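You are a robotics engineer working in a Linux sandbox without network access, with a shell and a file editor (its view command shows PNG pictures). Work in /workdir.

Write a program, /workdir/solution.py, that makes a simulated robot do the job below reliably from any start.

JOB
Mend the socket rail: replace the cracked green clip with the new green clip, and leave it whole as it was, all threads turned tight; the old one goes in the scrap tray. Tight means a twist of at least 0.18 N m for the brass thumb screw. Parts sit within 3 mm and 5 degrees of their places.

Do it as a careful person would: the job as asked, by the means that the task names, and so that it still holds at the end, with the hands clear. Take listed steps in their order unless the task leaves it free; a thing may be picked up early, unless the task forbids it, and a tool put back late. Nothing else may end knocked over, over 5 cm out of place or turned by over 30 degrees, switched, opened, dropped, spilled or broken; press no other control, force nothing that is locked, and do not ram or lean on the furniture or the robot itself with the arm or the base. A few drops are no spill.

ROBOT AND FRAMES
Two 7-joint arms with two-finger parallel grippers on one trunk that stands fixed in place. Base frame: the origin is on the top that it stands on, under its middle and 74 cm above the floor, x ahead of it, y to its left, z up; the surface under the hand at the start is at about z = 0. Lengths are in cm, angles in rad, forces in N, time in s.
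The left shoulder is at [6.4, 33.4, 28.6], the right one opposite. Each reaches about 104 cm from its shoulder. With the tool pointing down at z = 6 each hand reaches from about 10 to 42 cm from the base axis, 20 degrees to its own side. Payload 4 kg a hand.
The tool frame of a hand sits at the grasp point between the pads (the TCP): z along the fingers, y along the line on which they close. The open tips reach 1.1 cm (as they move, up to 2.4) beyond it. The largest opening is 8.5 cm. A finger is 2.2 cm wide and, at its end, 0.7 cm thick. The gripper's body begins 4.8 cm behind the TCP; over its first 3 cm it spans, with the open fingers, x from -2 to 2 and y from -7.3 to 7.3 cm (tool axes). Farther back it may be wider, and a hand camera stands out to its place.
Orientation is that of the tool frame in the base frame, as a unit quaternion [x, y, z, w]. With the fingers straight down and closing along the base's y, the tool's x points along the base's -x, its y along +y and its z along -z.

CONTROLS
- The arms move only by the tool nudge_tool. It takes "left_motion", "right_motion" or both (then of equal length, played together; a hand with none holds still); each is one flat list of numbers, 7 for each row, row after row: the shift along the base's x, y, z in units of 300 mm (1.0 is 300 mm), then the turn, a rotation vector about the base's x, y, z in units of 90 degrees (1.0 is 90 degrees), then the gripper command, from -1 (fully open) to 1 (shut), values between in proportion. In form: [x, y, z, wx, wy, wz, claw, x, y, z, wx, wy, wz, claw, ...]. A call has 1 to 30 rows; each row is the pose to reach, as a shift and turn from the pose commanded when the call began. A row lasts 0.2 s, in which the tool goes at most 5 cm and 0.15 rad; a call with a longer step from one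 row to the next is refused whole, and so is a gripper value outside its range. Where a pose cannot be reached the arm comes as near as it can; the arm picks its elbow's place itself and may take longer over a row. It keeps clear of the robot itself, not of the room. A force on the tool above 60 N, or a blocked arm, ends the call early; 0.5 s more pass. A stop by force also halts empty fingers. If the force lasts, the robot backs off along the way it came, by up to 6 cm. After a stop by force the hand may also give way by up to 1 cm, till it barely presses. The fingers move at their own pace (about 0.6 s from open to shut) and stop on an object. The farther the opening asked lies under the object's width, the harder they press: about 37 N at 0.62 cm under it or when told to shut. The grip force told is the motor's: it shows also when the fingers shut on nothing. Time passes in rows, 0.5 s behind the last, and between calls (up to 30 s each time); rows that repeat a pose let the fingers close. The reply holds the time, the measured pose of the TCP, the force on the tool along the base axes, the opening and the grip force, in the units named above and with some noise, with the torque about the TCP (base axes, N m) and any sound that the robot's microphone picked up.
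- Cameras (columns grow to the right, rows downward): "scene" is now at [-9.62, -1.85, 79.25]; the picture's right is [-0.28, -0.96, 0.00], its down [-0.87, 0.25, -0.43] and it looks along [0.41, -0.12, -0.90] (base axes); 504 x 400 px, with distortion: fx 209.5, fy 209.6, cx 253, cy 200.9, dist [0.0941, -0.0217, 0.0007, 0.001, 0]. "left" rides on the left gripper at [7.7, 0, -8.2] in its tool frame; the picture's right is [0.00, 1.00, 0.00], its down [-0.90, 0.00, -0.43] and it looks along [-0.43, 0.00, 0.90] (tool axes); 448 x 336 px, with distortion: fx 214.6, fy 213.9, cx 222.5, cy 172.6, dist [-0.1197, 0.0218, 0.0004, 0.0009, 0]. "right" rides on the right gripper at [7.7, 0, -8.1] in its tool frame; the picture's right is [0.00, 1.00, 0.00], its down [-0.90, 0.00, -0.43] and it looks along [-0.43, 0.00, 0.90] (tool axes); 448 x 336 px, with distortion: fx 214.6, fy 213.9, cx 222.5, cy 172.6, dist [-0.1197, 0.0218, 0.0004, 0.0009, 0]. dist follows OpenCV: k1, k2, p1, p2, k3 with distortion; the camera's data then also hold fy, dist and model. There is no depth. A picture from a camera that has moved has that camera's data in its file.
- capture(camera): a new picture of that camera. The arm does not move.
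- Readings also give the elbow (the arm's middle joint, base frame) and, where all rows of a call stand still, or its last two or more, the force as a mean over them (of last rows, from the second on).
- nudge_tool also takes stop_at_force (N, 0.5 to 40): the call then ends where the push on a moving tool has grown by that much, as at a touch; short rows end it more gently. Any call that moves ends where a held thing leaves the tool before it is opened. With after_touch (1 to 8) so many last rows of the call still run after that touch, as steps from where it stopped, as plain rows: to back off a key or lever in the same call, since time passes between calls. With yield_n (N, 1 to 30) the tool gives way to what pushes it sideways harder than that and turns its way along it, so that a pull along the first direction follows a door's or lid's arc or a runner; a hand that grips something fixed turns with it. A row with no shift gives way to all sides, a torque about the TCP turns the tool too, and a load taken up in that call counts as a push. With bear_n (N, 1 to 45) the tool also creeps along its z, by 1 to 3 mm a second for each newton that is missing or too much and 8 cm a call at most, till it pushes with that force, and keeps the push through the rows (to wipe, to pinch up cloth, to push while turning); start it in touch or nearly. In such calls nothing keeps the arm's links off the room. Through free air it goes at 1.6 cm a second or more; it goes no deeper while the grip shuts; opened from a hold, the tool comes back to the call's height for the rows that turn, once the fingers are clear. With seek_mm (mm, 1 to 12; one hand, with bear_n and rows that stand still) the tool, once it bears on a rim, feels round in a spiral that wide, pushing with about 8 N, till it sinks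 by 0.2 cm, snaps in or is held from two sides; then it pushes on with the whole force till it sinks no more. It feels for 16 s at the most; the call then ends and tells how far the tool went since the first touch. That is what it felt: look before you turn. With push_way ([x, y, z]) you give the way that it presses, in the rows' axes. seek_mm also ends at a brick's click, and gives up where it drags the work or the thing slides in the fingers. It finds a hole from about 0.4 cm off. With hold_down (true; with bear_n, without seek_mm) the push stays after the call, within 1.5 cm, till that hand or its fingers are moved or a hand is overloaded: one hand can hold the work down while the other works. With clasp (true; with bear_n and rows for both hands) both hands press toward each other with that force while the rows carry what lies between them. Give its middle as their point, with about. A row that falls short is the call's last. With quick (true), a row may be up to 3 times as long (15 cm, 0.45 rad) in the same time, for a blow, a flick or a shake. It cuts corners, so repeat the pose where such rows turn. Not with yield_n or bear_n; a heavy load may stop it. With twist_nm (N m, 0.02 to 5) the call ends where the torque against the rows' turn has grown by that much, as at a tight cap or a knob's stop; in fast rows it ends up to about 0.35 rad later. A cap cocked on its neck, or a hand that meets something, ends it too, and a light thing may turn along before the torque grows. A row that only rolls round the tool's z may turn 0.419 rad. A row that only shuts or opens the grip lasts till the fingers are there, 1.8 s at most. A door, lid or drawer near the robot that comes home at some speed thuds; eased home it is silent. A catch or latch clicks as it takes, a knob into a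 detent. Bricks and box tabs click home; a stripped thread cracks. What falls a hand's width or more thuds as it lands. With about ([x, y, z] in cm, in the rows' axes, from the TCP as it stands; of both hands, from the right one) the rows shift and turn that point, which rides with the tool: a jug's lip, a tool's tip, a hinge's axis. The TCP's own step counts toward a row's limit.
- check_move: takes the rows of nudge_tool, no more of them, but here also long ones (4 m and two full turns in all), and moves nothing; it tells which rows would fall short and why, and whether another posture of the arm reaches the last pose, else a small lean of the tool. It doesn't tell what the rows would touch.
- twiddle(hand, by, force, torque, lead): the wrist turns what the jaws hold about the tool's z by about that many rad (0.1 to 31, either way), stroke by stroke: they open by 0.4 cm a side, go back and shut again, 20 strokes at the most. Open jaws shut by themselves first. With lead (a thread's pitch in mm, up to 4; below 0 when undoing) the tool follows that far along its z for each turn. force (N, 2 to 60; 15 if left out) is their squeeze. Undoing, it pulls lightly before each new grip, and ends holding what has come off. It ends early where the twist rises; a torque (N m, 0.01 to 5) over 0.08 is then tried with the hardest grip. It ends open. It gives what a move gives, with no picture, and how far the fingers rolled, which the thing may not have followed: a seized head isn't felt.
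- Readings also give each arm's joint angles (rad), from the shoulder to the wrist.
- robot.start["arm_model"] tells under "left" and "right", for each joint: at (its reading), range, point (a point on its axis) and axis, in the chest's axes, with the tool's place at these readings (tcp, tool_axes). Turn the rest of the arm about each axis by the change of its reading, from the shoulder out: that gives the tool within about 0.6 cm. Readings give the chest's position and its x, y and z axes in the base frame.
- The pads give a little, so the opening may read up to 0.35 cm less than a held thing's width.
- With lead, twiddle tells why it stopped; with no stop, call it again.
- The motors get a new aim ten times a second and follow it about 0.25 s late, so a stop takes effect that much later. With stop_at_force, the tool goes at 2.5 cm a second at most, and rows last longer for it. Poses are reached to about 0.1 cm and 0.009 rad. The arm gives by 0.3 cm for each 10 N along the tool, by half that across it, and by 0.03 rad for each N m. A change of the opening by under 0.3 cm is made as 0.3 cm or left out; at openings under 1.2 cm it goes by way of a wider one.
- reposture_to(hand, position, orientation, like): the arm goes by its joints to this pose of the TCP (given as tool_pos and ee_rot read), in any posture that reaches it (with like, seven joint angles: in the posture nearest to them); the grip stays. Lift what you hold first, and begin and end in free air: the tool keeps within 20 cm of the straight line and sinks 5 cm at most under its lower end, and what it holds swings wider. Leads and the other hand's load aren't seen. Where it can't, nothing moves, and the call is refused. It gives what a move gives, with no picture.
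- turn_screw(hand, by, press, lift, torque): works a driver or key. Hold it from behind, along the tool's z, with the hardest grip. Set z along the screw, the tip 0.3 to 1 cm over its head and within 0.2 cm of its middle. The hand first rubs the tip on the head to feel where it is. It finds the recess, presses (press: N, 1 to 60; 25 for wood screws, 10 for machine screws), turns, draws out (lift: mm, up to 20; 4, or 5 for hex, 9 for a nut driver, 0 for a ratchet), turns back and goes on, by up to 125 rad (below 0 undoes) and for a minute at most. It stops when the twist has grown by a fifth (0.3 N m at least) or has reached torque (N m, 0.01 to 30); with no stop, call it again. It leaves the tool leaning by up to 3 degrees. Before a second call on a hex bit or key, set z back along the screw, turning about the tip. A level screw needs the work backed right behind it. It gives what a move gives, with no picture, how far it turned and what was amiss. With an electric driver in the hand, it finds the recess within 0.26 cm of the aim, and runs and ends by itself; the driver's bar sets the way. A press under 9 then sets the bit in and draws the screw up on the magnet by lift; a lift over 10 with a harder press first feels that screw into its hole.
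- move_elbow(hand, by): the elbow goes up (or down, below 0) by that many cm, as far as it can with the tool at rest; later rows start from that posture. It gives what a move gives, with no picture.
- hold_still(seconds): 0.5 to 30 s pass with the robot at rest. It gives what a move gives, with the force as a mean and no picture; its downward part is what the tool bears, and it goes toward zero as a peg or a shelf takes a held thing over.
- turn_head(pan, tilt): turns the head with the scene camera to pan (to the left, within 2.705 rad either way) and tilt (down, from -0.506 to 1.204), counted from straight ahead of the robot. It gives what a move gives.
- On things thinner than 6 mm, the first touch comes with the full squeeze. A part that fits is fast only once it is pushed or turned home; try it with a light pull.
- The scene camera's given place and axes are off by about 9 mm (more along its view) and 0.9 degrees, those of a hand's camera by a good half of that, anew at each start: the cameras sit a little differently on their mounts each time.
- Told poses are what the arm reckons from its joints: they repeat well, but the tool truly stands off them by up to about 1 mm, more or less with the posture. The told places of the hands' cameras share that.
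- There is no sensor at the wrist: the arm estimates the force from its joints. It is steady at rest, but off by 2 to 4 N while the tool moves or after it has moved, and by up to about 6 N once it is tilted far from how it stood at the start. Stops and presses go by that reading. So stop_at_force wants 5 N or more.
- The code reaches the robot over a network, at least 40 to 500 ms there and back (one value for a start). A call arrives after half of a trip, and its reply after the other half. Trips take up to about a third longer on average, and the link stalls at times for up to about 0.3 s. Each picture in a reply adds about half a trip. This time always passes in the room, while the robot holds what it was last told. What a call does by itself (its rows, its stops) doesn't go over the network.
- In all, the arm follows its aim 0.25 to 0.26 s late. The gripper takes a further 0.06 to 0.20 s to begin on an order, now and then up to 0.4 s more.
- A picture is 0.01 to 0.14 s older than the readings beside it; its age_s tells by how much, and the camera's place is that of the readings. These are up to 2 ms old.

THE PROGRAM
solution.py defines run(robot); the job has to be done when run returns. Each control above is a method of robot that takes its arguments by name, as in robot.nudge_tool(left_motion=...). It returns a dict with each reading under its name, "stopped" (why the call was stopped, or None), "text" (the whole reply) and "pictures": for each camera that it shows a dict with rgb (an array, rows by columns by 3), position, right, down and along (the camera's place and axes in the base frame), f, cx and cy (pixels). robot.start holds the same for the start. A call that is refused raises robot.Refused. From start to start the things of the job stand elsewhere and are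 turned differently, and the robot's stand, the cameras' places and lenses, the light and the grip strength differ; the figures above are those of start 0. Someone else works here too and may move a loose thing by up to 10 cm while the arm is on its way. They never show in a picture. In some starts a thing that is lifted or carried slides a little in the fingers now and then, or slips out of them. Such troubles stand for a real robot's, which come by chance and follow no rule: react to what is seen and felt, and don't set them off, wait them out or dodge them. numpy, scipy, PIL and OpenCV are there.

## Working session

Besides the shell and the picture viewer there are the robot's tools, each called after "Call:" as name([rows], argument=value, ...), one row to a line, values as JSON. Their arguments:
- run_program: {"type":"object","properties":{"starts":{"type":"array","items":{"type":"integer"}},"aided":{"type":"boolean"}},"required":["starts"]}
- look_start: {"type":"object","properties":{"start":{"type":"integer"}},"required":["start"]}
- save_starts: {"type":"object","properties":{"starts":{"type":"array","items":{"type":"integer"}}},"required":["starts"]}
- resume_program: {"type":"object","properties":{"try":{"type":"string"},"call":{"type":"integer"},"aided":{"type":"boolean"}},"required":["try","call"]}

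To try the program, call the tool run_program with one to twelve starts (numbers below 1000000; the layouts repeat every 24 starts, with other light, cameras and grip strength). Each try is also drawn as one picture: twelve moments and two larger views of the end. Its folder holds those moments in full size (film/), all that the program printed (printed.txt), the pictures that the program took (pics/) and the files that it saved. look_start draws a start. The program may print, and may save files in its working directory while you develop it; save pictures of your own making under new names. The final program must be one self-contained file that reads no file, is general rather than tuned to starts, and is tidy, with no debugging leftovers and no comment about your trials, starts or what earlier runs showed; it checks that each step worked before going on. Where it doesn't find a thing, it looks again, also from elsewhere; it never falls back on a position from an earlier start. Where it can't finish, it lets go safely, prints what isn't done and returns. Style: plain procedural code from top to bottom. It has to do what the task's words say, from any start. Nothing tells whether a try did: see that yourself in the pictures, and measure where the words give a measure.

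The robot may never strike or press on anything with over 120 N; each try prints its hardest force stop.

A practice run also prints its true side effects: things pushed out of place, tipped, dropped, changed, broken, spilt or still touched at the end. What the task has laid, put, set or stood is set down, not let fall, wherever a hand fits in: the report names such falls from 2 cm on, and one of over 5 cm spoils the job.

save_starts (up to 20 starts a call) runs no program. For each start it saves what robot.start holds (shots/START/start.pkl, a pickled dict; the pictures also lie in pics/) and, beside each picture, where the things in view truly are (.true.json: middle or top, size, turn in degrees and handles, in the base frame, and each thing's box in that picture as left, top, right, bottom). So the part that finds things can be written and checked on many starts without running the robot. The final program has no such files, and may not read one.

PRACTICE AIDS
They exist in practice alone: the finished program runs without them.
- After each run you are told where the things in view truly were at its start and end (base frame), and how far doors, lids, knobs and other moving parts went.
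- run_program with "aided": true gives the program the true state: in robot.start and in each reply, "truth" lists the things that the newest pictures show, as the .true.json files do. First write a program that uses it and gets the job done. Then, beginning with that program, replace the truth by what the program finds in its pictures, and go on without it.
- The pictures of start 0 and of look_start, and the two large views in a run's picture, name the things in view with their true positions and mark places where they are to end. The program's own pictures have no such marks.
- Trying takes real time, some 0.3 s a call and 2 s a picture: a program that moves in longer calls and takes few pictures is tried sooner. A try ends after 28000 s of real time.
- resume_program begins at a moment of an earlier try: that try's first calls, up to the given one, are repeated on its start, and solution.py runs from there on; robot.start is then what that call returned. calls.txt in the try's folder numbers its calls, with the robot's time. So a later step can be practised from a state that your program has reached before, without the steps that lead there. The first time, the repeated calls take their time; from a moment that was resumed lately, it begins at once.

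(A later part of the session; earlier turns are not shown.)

View /workdir/runs/061_start598/film.png

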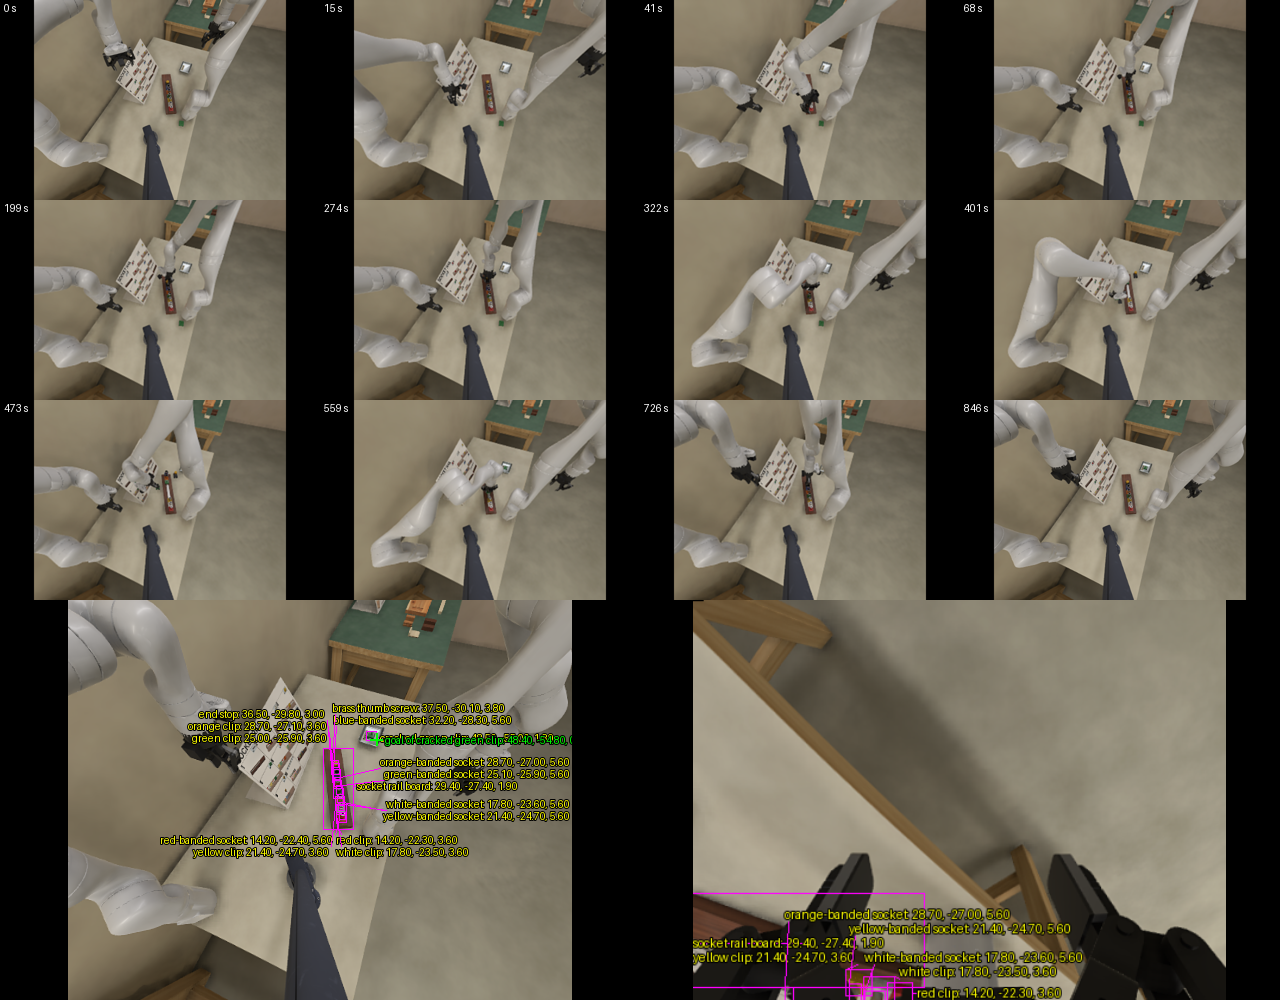

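```bash
cd /workdir && cp solution.py dev/solution_061.py && rm -rf dev/src_061 && cp -r src dev/src_061 && ls runs/061_start598 && tail -12 runs/061_start598/calls.txt | cut -c1-220
```

```text
calls.txt
film
film.png
pics
printed.txt
solution.py
292 827.9 s nudge_tool
293 829.5 s nudge_tool
294 831.3 s nudge_tool
295 833.3 s nudge_tool
296 835.3 s nudge_tool
297 837.3 s nudge_tool
298 839.5 s nudge_tool
299 839.6 s capture
300 841.4 s nudge_tool
301 841.5 s capture
302 843.7 s nudge_tool
303 845.7 s nudge_tool
```

Call:
run_program(starts=[608,609,610,611,612,613,614,615,616,617,618,619], aided=false)

```text
start 608: the program ran to its end; ended at 856 s after 259 calls; force stops 0; side effects: none; picture: runs/062_start608/film.png
truly, at the start (base frame, cm): socket rail board middle [30.0, 39.8, 1.9], turned -90.0 degrees; red clip middle [30.2, 55.9, 3.6], turned -90.0 degrees; red-banded socket middle [30.2, 55.9, 5.6], turned -90.0 degrees; white clip middle [30.1, 52.1, 3.6], turned -90.0 degrees; white-banded socket middle [30.1, 52.1, 5.6], turned -90.0 degrees; yellow clip middle [30.1, 48.3, 3.6], turned -90.0 degrees; yellow-banded socket middle [30.1, 48.3, 5.6], turned -90.0 degrees; green clip middle [5.9, 43.8, 1.4], turned -110.0 degrees; green-banded socket middle [30.1, 44.4, 5.6], turned -90.0 degrees; orange clip middle [30.0, 40.6, 3.6], turned -90.0 degrees; orange-banded socket middle [30.0, 40.6, 5.6], turned -90.0 degrees; blue clip middle [30.0, 36.8, 3.6], turned -90.0 degrees; blue-banded socket middle [30.0, 36.8, 5.6], turned -90.0 degrees; end stop middle [30.0, 32.4, 3.0], turned -90.0 degrees; brass thumb screw middle [29.9, 31.3, 3.8], turned -90.0 degrees; cracked green clip middle [30.1, 44.4, 3.6], turned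 -90.0 degrees
truly, at the end (base frame, cm): socket rail board middle [29.9, 39.7, 1.9], turned -91.0 degrees; red clip middle [30.1, 55.8, 3.6], turned -91.0 degrees; red-banded socket middle [30.1, 55.8, 5.6], turned -91.0 degrees; white clip middle [30.1, 52.0, 3.6], turned -91.0 degrees; white-banded socket middle [30.1, 52.0, 5.6], turned -91.0 degrees; yellow clip middle [30.0, 48.2, 3.6], turned -91.0 degrees; yellow-banded socket middle [30.0, 48.2, 5.6], turned -91.0 degrees; green clip middle [30.0, 44.3, 3.6], turned -91.0 degrees; green-banded socket middle [29.9, 44.3, 5.6], turned -91.0 degrees; orange clip middle [29.9, 40.5, 3.6], turned -91.0 degrees; orange-banded socket middle [29.9, 40.5, 5.6], turned -89.0 degrees; blue clip middle [29.9, 36.7, 3.6], turned -91.0 degrees; blue-banded socket middle [29.9, 36.7, 5.6], turned -91.0 degrees; end stop middle [29.9, 32.3, 3.0], turned -91.0 degrees; brass thumb screw middle [29.8, 31.2, 3.8], turned 12.0 degrees; cracked green clip middle [15.2, -13.0, 1.8], turned 30.0 degrees
The socket rail is mended.

start 609: the program ran to its end; ended at 850 s after 253 calls; force stops 0; side effects: none; picture: runs/062_start609/film.png
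truly, at the start (base frame, cm): socket rail board middle [43.7, 34.0, 1.9], turned -129.0 degrees; red clip middle [53.9, 46.5, 3.6], turned -129.0 degrees; red-banded socket middle [53.9, 46.5, 5.6], turned -129.0 degrees; white clip middle [51.5, 43.5, 3.6], turned -129.0 degrees; white-banded socket middle [51.5, 43.5, 5.6], turned -129.0 degrees; yellow clip middle [49.1, 40.6, 3.6], turned -129.0 degrees; yellow-banded socket middle [49.1, 40.6, 5.6], turned -129.0 degrees; green clip middle [35.7, 48.2, 1.4], turned -137.0 degrees; green-banded socket middle [46.7, 37.6, 5.6], turned -129.0 degrees; orange clip middle [44.3, 34.7, 3.6], turned -129.0 degrees; orange-banded socket middle [44.3, 34.7, 5.6], turned -129.0 degrees; blue clip middle [41.9, 31.7, 3.6], turned -129.0 degrees; blue-banded socket middle [41.9, 31.7, 5.6], turned -129.0 degrees; end stop middle [39.0, 28.3, 3.0], turned -129.0 degrees; brass thumb screw middle [38.4, 27.4, 3.8], turned -129.0 degrees; cracked green clip middle [46.7, 37.6, 3.6], turned -129.0 degrees
truly, at the end (base frame, cm): socket rail board middle [43.6, 34.0, 1.9], turned -130.0 degrees; red clip middle [53.9, 46.4, 3.6], turned -130.0 degrees; red-banded socket middle [53.9, 46.4, 5.6], turned -130.0 degrees; white clip middle [51.4, 43.5, 3.6], turned -130.0 degrees; white-banded socket middle [51.4, 43.5, 5.6], turned -130.0 degrees; yellow clip middle [49.0, 40.5, 3.6], turned -130.0 degrees; yellow-banded socket middle [49.0, 40.5, 5.6], turned -130.0 degrees; green clip middle [46.6, 37.6, 3.6], turned -130.0 degrees; green-banded socket middle [46.6, 37.6, 5.6], turned -130.0 degrees; orange clip middle [44.1, 34.7, 3.6], turned -130.0 degrees; orange-banded socket middle [44.1, 34.7, 5.6], turned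 -130.0 degrees; blue clip middle [41.7, 31.7, 3.6], turned -130.0 degrees; blue-banded socket middle [41.7, 31.7, 5.6], turned -130.0 degrees; end stop middle [38.9, 28.2, 3.0], turned -130.0 degrees; brass thumb screw middle [38.2, 27.4, 3.8], turned -21.0 degrees; cracked green clip middle [17.1, 16.0, 1.8], turned -45.0 degrees
The socket rail is mended.

start 610: the program ran to its end; ended at 950 s after 307 calls; force stops 0; side effects: none; picture: runs/062_start610/film.png
truly, at the start (base frame, cm): socket rail board middle [30.8, -28.0, 1.9], turned -29.0 degrees; red clip middle [16.7, -20.3, 3.6], turned -29.0 degrees; red-banded socket middle [16.7, -20.3, 5.6], turned -29.0 degrees; white clip middle [20.1, -22.1, 3.6], turned -29.0 degrees; white-banded socket middle [20.1, -22.1, 5.6], turned -29.0 degrees; yellow clip middle [23.4, -23.9, 3.6], turned -29.0 degrees; yellow-banded socket middle [23.4, -23.9, 5.6], turned -29.0 degrees; green clip middle [1.9, -19.6, 1.4], turned -38.0 degrees; green-banded socket middle [26.8, -25.8, 5.6], turned -29.0 degrees; orange clip middle [30.1, -27.6, 3.6], turned -29.0 degrees; orange-banded socket middle [30.1, -27.6, 5.6], turned -29.0 degrees; blue clip middle [33.4, -29.5, 3.6], turned -29.0 degrees; blue-banded socket middle [33.4, -29.5, 5.6], turned -29.0 degrees; end stop middle [37.3, -31.6, 3.0], turned -29.0 degrees; brass thumb screw middle [38.3, -32.2, 3.8], turned -29.0 degrees; cracked green clip middle [26.8, -25.8, 3.6], turned -29.0 degrees
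truly, at the end (base frame, cm): socket rail board middle [30.7, -28.0, 1.9], turned -29.0 degrees; red clip middle [16.7, -20.2, 3.6], turned -29.0 degrees; red-banded socket middle [16.7, -20.2, 5.6], turned -29.0 degrees; white clip middle [20.0, -22.0, 3.6], turned -29.0 degrees; white-banded socket middle [20.0, -22.0, 5.6], turned -29.0 degrees; yellow clip middle [23.3, -23.9, 3.6], turned -29.0 degrees; yellow-banded socket middle [23.3, -23.9, 5.6], turned -29.0 degrees; green clip middle [26.7, -25.7, 3.6], turned -29.0 degrees; green-banded socket middle [26.7, -25.6, 5.6], turned -30.0 degrees; orange clip middle [30.0, -27.5, 3.6], turned -29.0 degrees; orange-banded socket middle [30.0, -27.5, 5.6], turned -29.0 degrees; blue clip middle [33.3, -29.4, 3.6], turned -29.0 degrees; blue-banded socket middle [33.3, -29.4, 5.6], turned -29.0 degrees; end stop middle [37.3, -31.5, 3.0], turned -29.0 degrees; brass thumb screw middle [38.2, -32.1, 3.8], turned 90.0 degrees; cracked green clip middle [48.7, -55.0, 1.8], turned -45.0 degrees
The socket rail is mended.

start 611: the program ran to its end; ended at 781 s after 262 calls; force stops 0; side effects: none; picture: runs/062_start611/film.png
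truly, at the start (base frame, cm): socket rail board middle [28.9, -18.9, 1.9], turned -65.0 degrees; red clip middle [22.2, -4.3, 3.6], turned -65.0 degrees; red-banded socket middle [22.2, -4.3, 5.6], turned -65.0 degrees; white clip middle [23.8, -7.7, 3.6], turned -65.0 degrees; white-banded socket middle [23.8, -7.7, 5.6], turned -65.0 degrees; yellow clip middle [25.4, -11.2, 3.6], turned -65.0 degrees; yellow-banded socket middle [25.4, -11.2, 5.6], turned -65.0 degrees; green clip middle [-8.0, -17.2, 1.4], turned -72.0 degrees; green-banded socket middle [27.0, -14.7, 5.6], turned -65.0 degrees; orange clip middle [28.6, -18.1, 3.6], turned -65.0 degrees; orange-banded socket middle [28.6, -18.1, 5.6], turned -65.0 degrees; blue clip middle [30.2, -21.6, 3.6], turned -65.0 degrees; blue-banded socket middle [30.2, -21.6, 5.6], turned -65.0 degrees; end stop middle [32.0, -25.6, 3.0], turned -65.0 degrees; brass thumb screw middle [32.5, -26.6, 3.8], turned -65.0 degrees; cracked green clip middle [27.0, -14.7, 3.6], turned -65.0 degrees
truly, at the end (base frame, cm): socket rail board middle [29.1, -18.9, 1.9], turned -65.0 degrees; red clip middle [22.3, -4.3, 3.6], turned -65.0 degrees; red-banded socket middle [22.3, -4.3, 5.6], turned -65.0 degrees; white clip middle [23.9, -7.8, 3.6], turned -65.0 degrees; white-banded socket middle [23.9, -7.8, 5.6], turned -65.0 degrees; yellow clip middle [25.5, -11.2, 3.6], turned -65.0 degrees; yellow-banded socket middle [25.5, -11.2, 5.6], turned -65.0 degrees; green clip middle [27.1, -14.7, 3.6], turned -65.0 degrees; green-banded socket middle [27.1, -14.7, 5.6], turned -65.0 degrees; orange clip middle [28.7, -18.1, 3.6], turned -65.0 degrees; orange-banded socket middle [28.7, -18.2, 5.6], turned -64.0 degrees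; blue clip middle [30.3, -21.6, 3.6], turned -65.0 degrees; blue-banded socket middle [30.3, -21.5, 5.6], turned -66.0 degrees; end stop middle [32.2, -25.6, 3.0], turned -65.0 degrees; brass thumb screw middle [32.7, -26.6, 3.8], turned 114.0 degrees; cracked green clip middle [41.6, -48.0, 1.8], turned -45.0 degrees
The socket rail is mended.

start 612: the program ran to its end; ended at 908 s after 316 calls; force stops 0; side effects: none; picture: runs/062_start612/film.png
truly, at the start (base frame, cm): socket rail board middle [27.7, -26.8, 1.9], turned -76.0 degrees; red clip middle [23.8, -11.2, 3.6], turned -76.0 degrees; red-banded socket middle [23.8, -11.2, 5.6], turned -76.0 degrees; white clip middle [24.7, -14.8, 3.6], turned -76.0 degrees; white-banded socket middle [24.7, -14.8, 5.6], turned -76.0 degrees; yellow clip middle [25.6, -18.5, 3.6], turned -76.0 degrees; yellow-banded socket middle [25.6, -18.5, 5.6], turned -76.0 degrees; green clip middle [6.4, -9.0, 1.4], turned -67.0 degrees; green-banded socket middle [26.6, -22.2, 5.6], turned -76.0 degrees; orange clip middle [27.5, -25.9, 3.6], turned -76.0 degrees; orange-banded socket middle [27.5, -25.9, 5.6], turned -76.0 degrees; blue clip middle [28.5, -29.6, 3.6], turned -76.0 degrees; blue-banded socket middle [28.5, -29.6, 5.6], turned -76.0 degrees; end stop middle [29.6, -33.9, 3.0], turned -76.0 degrees; brass thumb screw middle [29.8, -35.0, 3.8], turned -76.0 degrees; cracked green clip middle [26.6, -22.2, 3.6], turned -76.0 degrees
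truly, at the end (base frame, cm): socket rail board middle [27.3, -26.7, 1.9], turned -77.0 degrees; red clip middle [23.7, -11.1, 3.6], turned -77.0 degrees; red-banded socket middle [23.7, -11.1, 5.6], turned -77.0 degrees; white clip middle [24.6, -14.8, 3.6], turned -77.0 degrees; white-banded socket middle [24.6, -14.8, 5.6], turned -77.0 degrees; yellow clip middle [25.4, -18.5, 3.6], turned -77.0 degrees; yellow-banded socket middle [25.4, -18.5, 5.6], turned -77.0 degrees; green clip middle [26.2, -22.2, 3.6], turned -77.0 degrees; green-banded socket middle [26.2, -22.3, 5.6], turned -78.0 degrees; orange clip middle [27.1, -25.9, 3.6], turned -77.0 degrees; orange-banded socket middle [27.1, -25.9, 5.6], turned -77.0 degrees; blue clip middle [28.0, -29.6, 3.6], turned -77.0 degrees; blue-banded socket middle [28.0, -29.6, 5.6], turned -77.0 degrees; end stop middle [29.0, -34.0, 3.0], turned -78.0 degrees; brass thumb screw middle [29.3, -35.0, 3.8], turned 40.0 degrees; cracked green clip middle [47.9, -54.7, 1.8], turned 15.0 degrees
The socket rail is mended.

start 613: the program ran to its end; ended at 845 s after 252 calls; force stops 0; side effects: none; picture: runs/062_start613/film.png
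truly, at the start (base frame, cm): socket rail board middle [35.3, 30.0, 1.9], turned -120.0 degrees; red clip middle [43.3, 44.1, 3.6], turned -120.0 degrees; red-banded socket middle [43.3, 44.1, 5.6], turned -120.0 degrees; white clip middle [41.4, 40.7, 3.6], turned -120.0 degrees; white-banded socket middle [41.4, 40.7, 5.6], turned -120.0 degrees; yellow clip middle [39.5, 37.4, 3.6], turned -120.0 degrees; yellow-banded socket middle [39.5, 37.4, 5.6], turned -120.0 degrees; green clip middle [22.6, 43.7, 1.4], turned -90.0 degrees; green-banded socket middle [37.6, 34.1, 5.6], turned -120.0 degrees; orange clip middle [35.8, 30.8, 3.6], turned -120.0 degrees; orange-banded socket middle [35.8, 30.8, 5.6], turned -120.0 degrees; blue clip middle [33.9, 27.5, 3.6], turned -120.0 degrees; blue-banded socket middle [33.9, 27.5, 5.6], turned -120.0 degrees; end stop middle [31.7, 23.6, 3.0], turned -120.0 degrees; brass thumb screw middle [31.2, 22.7, 3.8], turned -120.0 degrees; cracked green clip middle [37.6, 34.1, 3.6], turned -120.0 degrees
truly, at the end (base frame, cm): socket rail board middle [34.9, 30.3, 1.9], turned -121.0 degrees; red clip middle [43.1, 44.1, 3.6], turned -121.0 degrees; red-banded socket middle [43.0, 44.2, 5.6], turned -121.0 degrees; white clip middle [41.1, 40.9, 3.6], turned -121.0 degrees; white-banded socket middle [41.2, 40.9, 5.6], turned -121.0 degrees; yellow clip middle [39.2, 37.6, 3.6], turned -121.0 degrees; yellow-banded socket middle [39.2, 37.6, 5.6], turned -121.0 degrees; green clip middle [37.3, 34.3, 3.6], turned -121.0 degrees; green-banded socket middle [37.3, 34.3, 5.6], turned -121.0 degrees; orange clip middle [35.3, 31.0, 3.6], turned -121.0 degrees; orange-banded socket middle [35.2, 31.1, 5.6], turned -121.0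 degrees; blue clip middle [33.3, 27.8, 3.6], turned -121.0 degrees; blue-banded socket middle [33.2, 27.8, 5.6], turned -121.0 degrees; end stop middle [31.1, 23.9, 3.0], turned -120.0 degrees; brass thumb screw middle [30.5, 23.0, 3.8], turned 40.0 degrees; cracked green clip middle [14.2, 10.1, 1.8], turned -73.0 degrees
The socket rail is mended.

start 614: the program ran to its end; ended at 914 s after 302 calls; force stops 0; side effects: none; picture: runs/062_start614/film.png
truly, at the start (base frame, cm): socket rail board middle [26.2, 20.0, 1.9], turned -115.0 degrees; red clip middle [32.9, 34.6, 3.6], turned -115.0 degrees; red-banded socket middle [32.9, 34.6, 5.6], turned -115.0 degrees; white clip middle [31.3, 31.1, 3.6], turned -115.0 degrees; white-banded socket middle [31.3, 31.1, 5.6], turned -115.0 degrees; yellow clip middle [29.7, 27.7, 3.6], turned -115.0 degrees; yellow-banded socket middle [29.7, 27.7, 5.6], turned -115.0 degrees; green clip middle [21.2, 53.5, 1.4], turned -68.0 degrees; green-banded socket middle [28.1, 24.2, 5.6], turned -115.0 degrees; orange clip middle [26.5, 20.8, 3.6], turned -115.0 degrees; orange-banded socket middle [26.5, 20.8, 5.6], turned -115.0 degrees; blue clip middle [24.9, 17.3, 3.6], turned -115.0 degrees; blue-banded socket middle [24.9, 17.3, 5.6], turned -115.0 degrees; end stop middle [23.1, 13.3, 3.0], turned -115.0 degrees; brass thumb screw middle [22.6, 12.3, 3.8], turned -115.0 degrees; cracked green clip middle [28.1, 24.2, 3.6], turned -115.0 degrees
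truly, at the end (base frame, cm): socket rail board middle [26.2, 20.0, 1.9], turned -115.0 degrees; red clip middle [32.9, 34.7, 3.6], turned -115.0 degrees; red-banded socket middle [32.9, 34.7, 5.6], turned -115.0 degrees; white clip middle [31.3, 31.2, 3.6], turned -115.0 degrees; white-banded socket middle [31.3, 31.2, 5.6], turned -115.0 degrees; yellow clip middle [29.7, 27.8, 3.6], turned -115.0 degrees; yellow-banded socket middle [29.7, 27.8, 5.6], turned -115.0 degrees; green clip middle [28.2, 24.3, 3.6], turned -115.0 degrees; green-banded socket middle [28.2, 24.3, 5.6], turned -114.0 degrees; orange clip middle [26.5, 20.9, 3.6], turned -115.0 degrees; orange-banded socket middle [26.6, 20.9, 5.6], turned -115.0 degrees; blue clip middle [25.0, 17.4, 3.6], turned -115.0 degrees; blue-banded socket middle [25.0, 17.4, 5.6], turned -114.0 degrees; end stop middle [23.0, 13.3, 3.0], turned -116.0 degrees; brass thumb screw middle [22.6, 12.3, 3.8], turned 72.0 degrees; cracked green clip middle [15.4, -12.9, 1.8], turned -30.0 degrees
The socket rail is mended.

start 615: the program ran to its end; ended at 980 s after 302 calls; force stops 0; side effects: none; picture: runs/062_start615/film.png
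truly, at the start (base frame, cm): socket rail board middle [23.3, 12.4, 1.9], turned -98.0 degrees; red clip middle [25.5, 28.4, 3.6], turned -98.0 degrees; red-banded socket middle [25.5, 28.4, 5.6], turned -98.0 degrees; white clip middle [25.0, 24.6, 3.6], turned -98.0 degrees; white-banded socket middle [25.0, 24.6, 5.6], turned -98.0 degrees; yellow clip middle [24.5, 20.8, 3.6], turned -98.0 degrees; yellow-banded socket middle [24.5, 20.8, 5.6], turned -98.0 degrees; green clip middle [8.5, 10.0, 1.4], turned -85.0 degrees; green-banded socket middle [23.9, 17.1, 5.6], turned -98.0 degrees; orange clip middle [23.4, 13.3, 3.6], turned -98.0 degrees; orange-banded socket middle [23.4, 13.3, 5.6], turned -98.0 degrees; blue clip middle [22.9, 9.5, 3.6], turned -98.0 degrees; blue-banded socket middle [22.9, 9.5, 5.6], turned -98.0 degrees; end stop middle [22.2, 5.1, 3.0], turned -98.0 degrees; brass thumb screw middle [22.1, 4.0, 3.8], turned -98.0 degrees; cracked green clip middle [23.9, 17.1, 3.6], turned -98.0 degrees
truly, at the end (base frame, cm): socket rail board middle [23.3, 12.4, 1.9], turned -98.0 degrees; red clip middle [25.5, 28.3, 3.6], turned -98.0 degrees; red-banded socket middle [25.5, 28.3, 5.6], turned -98.0 degrees; white clip middle [25.0, 24.6, 3.6], turned -98.0 degrees; white-banded socket middle [25.0, 24.6, 5.6], turned -98.0 degrees; yellow clip middle [24.5, 20.8, 3.6], turned -98.0 degrees; yellow-banded socket middle [24.5, 20.8, 5.6], turned -98.0 degrees; green clip middle [24.0, 17.0, 3.6], turned -98.0 degrees; green-banded socket middle [24.0, 17.0, 5.6], turned -97.0 degrees; orange clip middle [23.3, 13.3, 3.6], turned -98.0 degrees; orange-banded socket middle [23.4, 13.3, 5.6], turned -98.0 degrees; blue clip middle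 [22.9, 9.5, 3.6], turned -98.0 degrees; blue-banded socket middle [22.8, 9.5, 5.6], turned -98.0 degrees; end stop middle [22.3, 5.0, 3.0], turned -98.0 degrees; brass thumb screw middle [22.1, 4.0, 3.8], turned 29.0 degrees; cracked green clip middle [16.0, -16.9, 1.8], turned -14.0 degrees
The socket rail is mended.

start 616: the program ran to its end; ended at 567 s after 203 calls; force stops 0; side effects: none; picture: runs/062_start616/film.png
truly, at the start (base frame, cm): socket rail board middle [42.0, 34.4, 1.9], turned -133.0 degrees; red clip middle [52.9, 46.2, 3.6], turned -133.0 degrees; red-banded socket middle [52.9, 46.2, 5.6], turned -133.0 degrees; white clip middle [50.3, 43.4, 3.6], turned -133.0 degrees; white-banded socket middle [50.3, 43.4, 5.6], turned -133.0 degrees; yellow clip middle [47.7, 40.6, 3.6], turned -133.0 degrees; yellow-banded socket middle [47.7, 40.6, 5.6], turned -133.0 degrees; green clip middle [33.6, 51.3, 1.4], turned -142.0 degrees; green-banded socket middle [45.1, 37.8, 5.6], turned -133.0 degrees; orange clip middle [42.5, 35.0, 3.6], turned -133.0 degrees; orange-banded socket middle [42.5, 35.0, 5.6], turned -133.0 degrees; blue clip middle [40.0, 32.2, 3.6], turned -133.0 degrees; blue-banded socket middle [40.0, 32.2, 5.6], turned -133.0 degrees; end stop middle [36.9, 28.9, 3.0], turned -133.0 degrees; brass thumb screw middle [36.2, 28.1, 3.8], turned -133.0 degrees; cracked green clip middle [45.1, 37.8, 3.6], turned -133.0 degrees
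truly, at the end (base frame, cm): socket rail board middle [42.0, 34.3, 1.9], turned -133.0 degrees; yellow-banded socket middle [47.7, 40.5, 5.6], turned -133.0 degrees; green clip middle [33.6, 51.3, 1.4], turned -142.0 degrees; green-banded socket middle [45.2, 37.7, 5.6], turned -133.0 degrees; orange clip middle [42.6, 34.9, 3.6], turned -133.0 degrees; blue clip middle [40.0, 32.1, 3.6], turned -133.0 degrees; blue-banded socket middle [40.0, 32.1, 5.6], turned -133.0 degrees; end stop middle [27.1, 35.2, 0.8], turned 0.0 degrees; brass thumb screw middle [27.3, 28.6, 2.2], turned -111.0 degrees; scrap tray top [17.5, 18.7, 0.4], turned -143.0 degrees; scrap tray middle [17.5, 18.7, 1.3], turned -143.0 degrees; socket rail leaflet middle [47.2, 9.1, 13.3], turned -121.0 degrees
Stopped because the end stop cannot be brought to its place. Not done: set the end stop aside; slide the clips off; fetch the new clip; move the socket to the new clip; scrap the cracked clip; slide the clips on; put the end stop back; tighten the thumb screw; check the rail; take the hands clear

start 617: the program ran to its end; ended at 830 s after 278 calls; force stops 0; side effects: none; picture: runs/062_start617/film.png
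truly, at the start (base frame, cm): socket rail board middle [27.6, -26.2, 1.9], turned -14.0 degrees; red clip middle [11.9, -22.4, 3.6], turned -14.0 degrees; red-banded socket middle [11.9, -22.4, 5.6], turned -14.0 degrees; white clip middle [15.6, -23.3, 3.6], turned -14.0 degrees; white-banded socket middle [15.6, -23.3, 5.6], turned -14.0 degrees; yellow clip middle [19.3, -24.2, 3.6], turned -14.0 degrees; yellow-banded socket middle [19.3, -24.2, 5.6], turned -14.0 degrees; green clip middle [-1.3, -11.5, 1.4], turned -32.0 degrees; green-banded socket middle [23.0, -25.1, 5.6], turned -14.0 degrees; orange clip middle [26.7, -26.0, 3.6], turned -14.0 degrees; orange-banded socket middle [26.7, -26.0, 5.6], turned -14.0 degrees; blue clip middle [30.4, -26.9, 3.6], turned -14.0 degrees; blue-banded socket middle [30.4, -26.9, 5.6], turned -14.0 degrees; end stop middle [34.8, -28.0, 3.0], turned -14.0 degrees; brass thumb screw middle [35.8, -28.2, 3.8], turned -14.0 degrees; cracked green clip middle [23.0, -25.1, 3.6], turned -14.0 degrees
truly, at the end (base frame, cm): socket rail board middle [27.5, -26.2, 1.9], turned -14.0 degrees; red clip middle [11.9, -22.4, 3.6], turned -14.0 degrees; red-banded socket middle [11.9, -22.4, 5.6], turned -14.0 degrees; white clip middle [15.6, -23.3, 3.6], turned -14.0 degrees; white-banded socket middle [15.6, -23.3, 5.6], turned -14.0 degrees; yellow clip middle [19.3, -24.2, 3.6], turned -13.0 degrees; yellow-banded socket middle [19.3, -24.2, 5.6], turned -14.0 degrees; green clip middle [23.1, -25.1, 3.6], turned -13.0 degrees; green-banded socket middle [23.1, -25.1, 5.6], turned -13.0 degrees; orange clip middle [26.8, -25.9, 3.6], turned -13.0 degrees; orange-banded socket middle [26.8, -25.9, 5.6], turned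 -13.0 degrees; blue clip middle [30.5, -26.8, 3.6], turned -13.0 degrees; blue-banded socket middle [30.5, -26.9, 5.6], turned -14.0 degrees; end stop middle [34.8, -27.9, 3.0], turned -13.0 degrees; brass thumb screw middle [35.8, -28.2, 3.8], turned 71.0 degrees; cracked green clip middle [48.6, -55.1, 1.8], turned -45.0 degrees
The socket rail is mended.

start 618: the program ran to its end; ended at 929 s after 302 calls; force stops 0; side effects: none; picture: runs/062_start618/film.png
truly, at the start (base frame, cm): socket rail board middle [25.6, 24.8, 1.9], turned -119.0 degrees; red clip middle [33.3, 38.9, 3.6], turned -119.0 degrees; red-banded socket middle [33.3, 38.9, 5.6], turned -119.0 degrees; white clip middle [31.5, 35.6, 3.6], turned -119.0 degrees; white-banded socket middle [31.5, 35.6, 5.6], turned -119.0 degrees; yellow clip middle [29.6, 32.3, 3.6], turned -119.0 degrees; yellow-banded socket middle [29.6, 32.3, 5.6], turned -119.0 degrees; green clip middle [21.9, 50.8, 1.4], turned -64.0 degrees; green-banded socket middle [27.8, 28.9, 5.6], turned -119.0 degrees; orange clip middle [26.0, 25.6, 3.6], turned -119.0 degrees; orange-banded socket middle [26.0, 25.6, 5.6], turned -119.0 degrees; blue clip middle [24.1, 22.3, 3.6], turned -119.0 degrees; blue-banded socket middle [24.1, 22.3, 5.6], turned -119.0 degrees; end stop middle [22.0, 18.4, 3.0], turned -119.0 degrees; brass thumb screw middle [21.5, 17.4, 3.8], turned -119.0 degrees; cracked green clip middle [27.8, 28.9, 3.6], turned -119.0 degrees
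truly, at the end (base frame, cm): socket rail board middle [25.5, 24.9, 1.9], turned -119.0 degrees; red clip middle [33.3, 38.9, 3.6], turned -119.0 degrees; red-banded socket middle [33.3, 39.0, 5.6], turned -119.0 degrees; white clip middle [31.5, 35.6, 3.6], turned -119.0 degrees; white-banded socket middle [31.5, 35.6, 5.6], turned -119.0 degrees; yellow clip middle [29.6, 32.3, 3.6], turned -119.0 degrees; yellow-banded socket middle [29.6, 32.3, 5.6], turned -119.0 degrees; green clip middle [27.8, 29.0, 3.6], turned -119.0 degrees; green-banded socket middle [27.8, 29.0, 5.6], turned -118.0 degrees; orange clip middle [26.0, 25.6, 3.6], turned -119.0 degrees; orange-banded socket middle [26.1, 25.6, 5.6], turned -120.0 degrees; blue clip middle [24.1, 22.3, 3.6], turned -119.0 degrees; blue-banded socket middle [24.1, 22.3, 5.6], turned -119.0 degrees; end stop middle [22.0, 18.4, 3.0], turned -119.0 degrees; brass thumb screw middle [21.4, 17.4, 3.8], turned 4.0 degrees; cracked green clip middle [15.2, -13.1, 1.8], turned 30.0 degrees
The socket rail is mended.

start 619: the program ran to its end; ended at 1093 s after 359 calls; force stops 0; side effects: none; picture: runs/062_start619/film.png
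truly, at the start (base frame, cm): socket rail board middle [22.5, -32.8, 1.9], turned -41.0 degrees; red clip middle [10.4, -22.3, 3.6], turned -41.0 degrees; red-banded socket middle [10.4, -22.3, 5.6], turned -41.0 degrees; white clip middle [13.3, -24.8, 3.6], turned -41.0 degrees; white-banded socket middle [13.3, -24.8, 5.6], turned -41.0 degrees; yellow clip middle [16.1, -27.3, 3.6], turned -41.0 degrees; yellow-banded socket middle [16.1, -27.3, 5.6], turned -41.0 degrees; green clip middle [-3.5, -14.6, 1.4], turned -69.0 degrees; green-banded socket middle [19.0, -29.8, 5.6], turned -41.0 degrees; orange clip middle [21.9, -32.3, 3.6], turned -41.0 degrees; orange-banded socket middle [21.9, -32.3, 5.6], turned -41.0 degrees; blue clip middle [24.8, -34.8, 3.6], turned -41.0 degrees; blue-banded socket middle [24.8, -34.8, 5.6], turned -41.0 degrees; end stop middle [28.1, -37.7, 3.0], turned -41.0 degrees; brass thumb screw middle [28.9, -38.4, 3.8], turned -41.0 degrees; cracked green clip middle [19.0, -29.8, 3.6], turned -41.0 degrees
truly, at the end (base frame, cm): socket rail board middle [22.5, -32.7, 1.9], turned -41.0 degrees; red clip middle [10.3, -22.2, 3.6], turned -41.0 degrees; red-banded socket middle [10.3, -22.2, 5.6], turned -41.0 degrees; white clip middle [13.2, -24.7, 3.6], turned -41.0 degrees; white-banded socket middle [13.2, -24.7, 5.6], turned -41.0 degrees; yellow clip middle [16.1, -27.1, 3.6], turned -41.0 degrees; yellow-banded socket middle [16.1, -27.1, 5.6], turned -41.0 degrees; green clip middle [19.0, -29.7, 3.6], turned -41.0 degrees; green-banded socket middle [19.0, -29.7, 5.6], turned -41.0 degrees; orange clip middle [21.9, -32.1, 3.6], turned -41.0 degrees; orange-banded socket middle [21.9, -32.0, 5.6], turned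 -41.0 degrees; blue clip middle [24.8, -34.6, 3.6], turned -41.0 degrees; blue-banded socket middle [24.8, -34.5, 5.6], turned -41.0 degrees; end stop middle [28.1, -37.5, 3.0], turned -41.0 degrees; brass thumb screw middle [28.9, -38.2, 3.8], turned 92.0 degrees; cracked green clip middle [48.6, -54.6, 1.8], turned 75.0 degrees
The socket rail is mended.
```

```bash
cd /workdir && cat dev/pp.py && awk '{printf "%s:%s:%s ", $1,$2,substr($4,1,3)}' runs/062_start616/calls.txt; echo; ls runs/062_start616/pics | grep png | tr '\n' ' '
```

```text
# pp.py rundir first last : the program's own pictures as a sheet
import sys,glob,os,cv2,numpy as np
from PIL import Image
fs=[f for f in sorted(glob.glob('/workdir/runs/%s/pics/*.png'%sys.argv[1].replace('_','_start'))) if int(sys.argv[2])<=int(os.path.basename(f)[:3])<=int(sys.argv[3])]
sc=float(os.environ.get('SC',.75));ims=[]
for f in fs:
    im=cv2.resize(np.array(Image.open(f).convert('RGB')),(int(448*sc),int(336*sc)));cv2.putText(im,os.path.basename(f)[:5],(4,16),0,.55,(255,0,255),2);ims.append(im)
c=min(len(ims),int(3.8/sc));ims+=[0*ims[0]]*(-len(ims)%c)
Image.fromarray(np.vstack([np.hstack(ims[k:k+c]) for k in range(0,len(ims),c)])).save('/workdir/pics/a.png')
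1:1.2:nud 2:2.3:nud 3:2.5:cap 4:6.7:nud 5:9.2:nud 6:11.5:nud 7:13.8:nud 8:15.8:nud 9:16.0:cap 10:18.7:nud 11:21.2:nud 12:23.5:nud 13:25.8:nud 14:26.0:cap 15:27.5:nud 16:27.7:cap 17:29.5:nud 18:29.7:cap 19:32.1:nud 20:34.4:nud 21:36.5:nud 22:38.6:nud 23:38.7:cap 24:40.7:nud 25:40.8:cap 26:43.2:nud 27:45.0:nud 28:45.2:cap 29:47.4:nud 30:47.6:cap 31:49.7:nud 32:52.3:nud 33:52.4:cap 34:53.7:nud 35:57.1:nud 36:58.8:nud 37:69.2:twi 38:74.1:nud 39:77.6:nud 40:137.5:twi 41:142.4:nud 42:143.9:nud 43:205.1:twi 44:209.9:nud 45:211.4:nud 46:238.9:twi 47:241.4:nud 48:243.3:nud 49:245.0:nud 50:246.7:nud 51:251.5:nud 52:253.2:nud 53:255.7:nud 54:257.7:nud 55:257.9:cap 56:259.7:nud 57:259.9:cap 58:262.2:nud 59:264.7:nud 60:264.8:cap 61:266.1:nud 62:269.4:nud 63:271.2:nud 64:272.9:nud 65:274.5:nud 66:276.2:nud 67:278.1:nud 68:280.8:nud 69:283.3:nud 70:285.8:nud 71:288.2:nud 72:288.4:cap 73:290.6:nud 74:292.7:nud 75:292.9:cap 76:295.1:nud 77:297.1:nud 78:298.4:mov 79:298.6:cap 80:300.8:nud 81:302.9:nud 82:303.1:cap 83:314.9:nud 84:317.6:nud 85:317.8:cap 86:320.4:nud 87:322.9:nud 88:323.0:cap 89:325.6:nud 90:328.1:nud 91:330.5:nud 92:330.7:cap 93:333.1:nud 94:335.3:nud 95:337.6:nud 96:339.7:nud 97:342.2:nud 98:344.5:nud 99:346.8:nud 100:348.9:nud 101:350.8:nud 102:350.9:cap 103:360.2:nud 104:362.8:nud 105:365.3:nud 106:367.8:nud 107:370.0:nud 108:372.3:nud 109:372.5:cap 110:373.7:nud 111:377.0:nud 112:378.9:nud 113:380.5:nud 114:383.4:nud 115:385.8:nud 116:388.3:nud 117:390.1:mov 118:393.1:nud 119:394.2:nud 120:395.6:nud 121:396.7:nud 122:399.6:nud 123:402.1:nud 124:404.6:nud 125:406.8:nud 126:409.1:nud 127:410.7:nud 128:412.6:nud 129:414.9:nud 130:417.1:nud 131:418.7:mov 132:420.6:nud 133:420.7:cap 134:422.6:nud 135:422.7:cap 136:425.3:nud 137:427.6:nud 138:427.8:cap 139:430.0:nud 140:432.1:nud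 141:434.1:nud 142:436.6:nud 143:439.1:nud 144:439.3:cap 145:441.6:nud 146:443.9:nud 147:446.2:nud 148:448.4:nud 149:448.6:cap 150:451.2:nud 151:453.7:nud 152:456.1:nud 153:456.3:cap 154:469.4:nud 155:471.5:nud 156:473.5:nud 157:473.7:cap 158:475.0:nud 159:478.1:nud 160:479.6:nud 161:484.9:nud 162:485.0:cap 163:486.3:nud 164:489.3:nud 165:490.8:nud 166:495.9:nud 167:498.2:nud 168:500.3:nud 169:502.5:nud 170:504.7:nud 171:506.7:nud 172:508.8:nud 173:509.0:cap 174:510.5:nud 175:513.7:nud 176:515.4:nud 177:517.0:nud 178:519.8:nud 179:522.2:nud 180:524.5:nud 181:527.8:mov 182:529.0:nud 183:531.4:nud 184:533.2:nud 185:535.1:nud 186:537.8:nud 187:540.3:nud 188:542.8:nud 189:544.3:mov 190:546.1:nud 191:546.4:cap 192:548.8:nud 193:550.9:nud 194:552.9:nud 195:555.2:nud 196:557.3:nud 197:559.1:nud 198:559.3:cap 199:561.5:nud 200:563.6:nud 201:563.7:cap 202:566.4:nud 203:566.5:cap 
000_left.png 000_right.png 000_scene.png 003_scene.png 011_right.png 017_left.png 020_left.png 022_left.png 028_right.png 031_right.png 034_right.png 037_right.png 040_right.png 070_right.png 072_right.png 075_right.png 089_left.png 092_left.png 096_left.png 100_left.png 104_left.png 107_left.png 111_left.png 122_right.png 130_right.png 156_right.png 158_right.png 162_right.png 168_left.png 174_left.png 178_left.png 183_left.png 188_left.png 200_right.png 219_right.png 227_left.png 230_left.png 232_left.png 
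```

View /workdir/runs/062_start616/film.png

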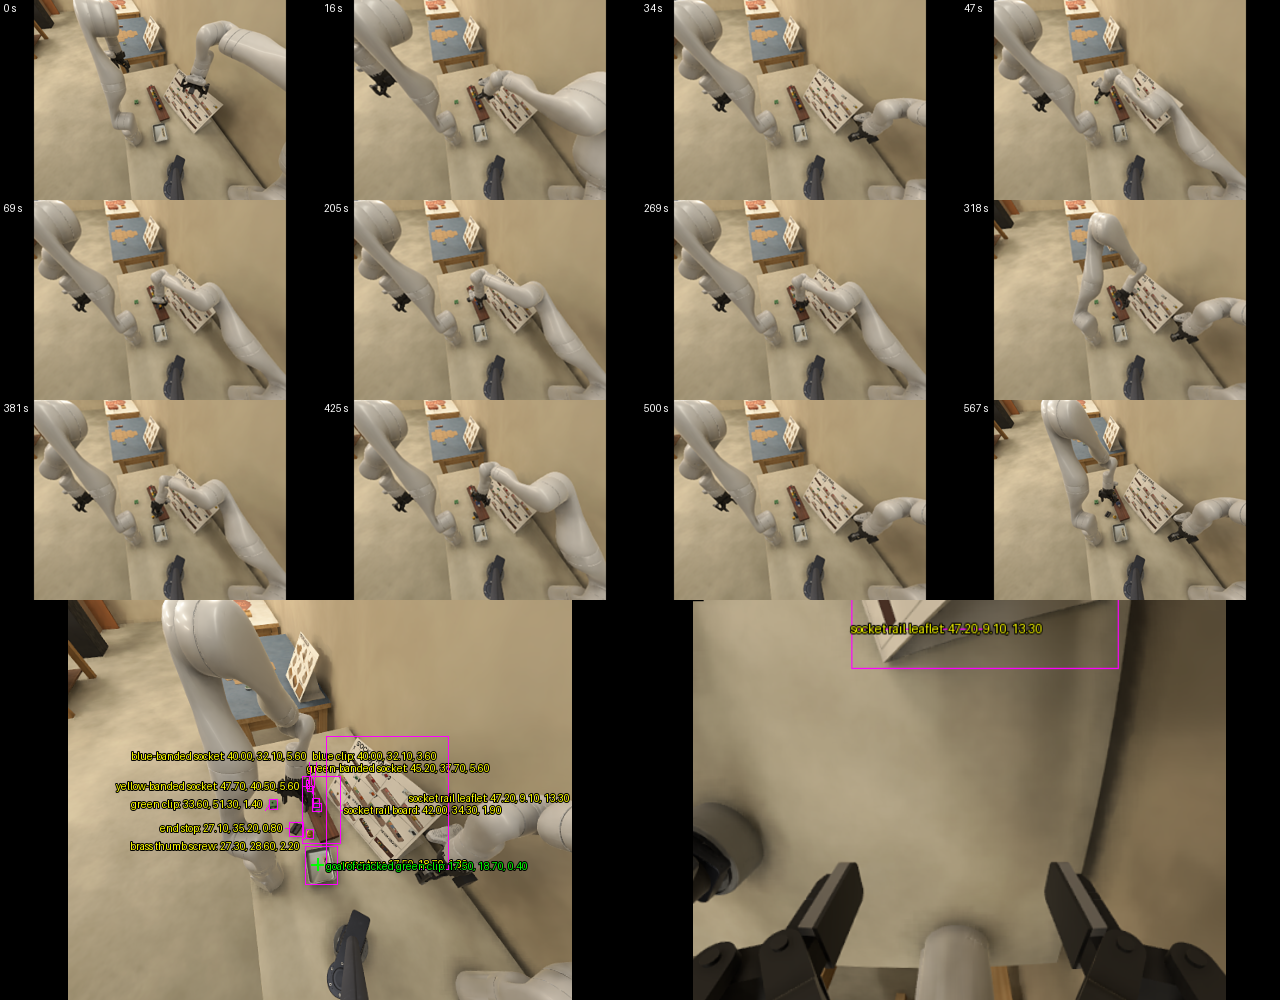

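```bash
cd /workdir && SC=0.9 python dev/pp.py 062_616 72 111
```

```text
(no output)
```

View /workdir/pics/a.png

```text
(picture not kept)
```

```bash
cd /workdir && SC=0.9 python dev/pp.py 062_616 122 232
```

```text
(no output)
```

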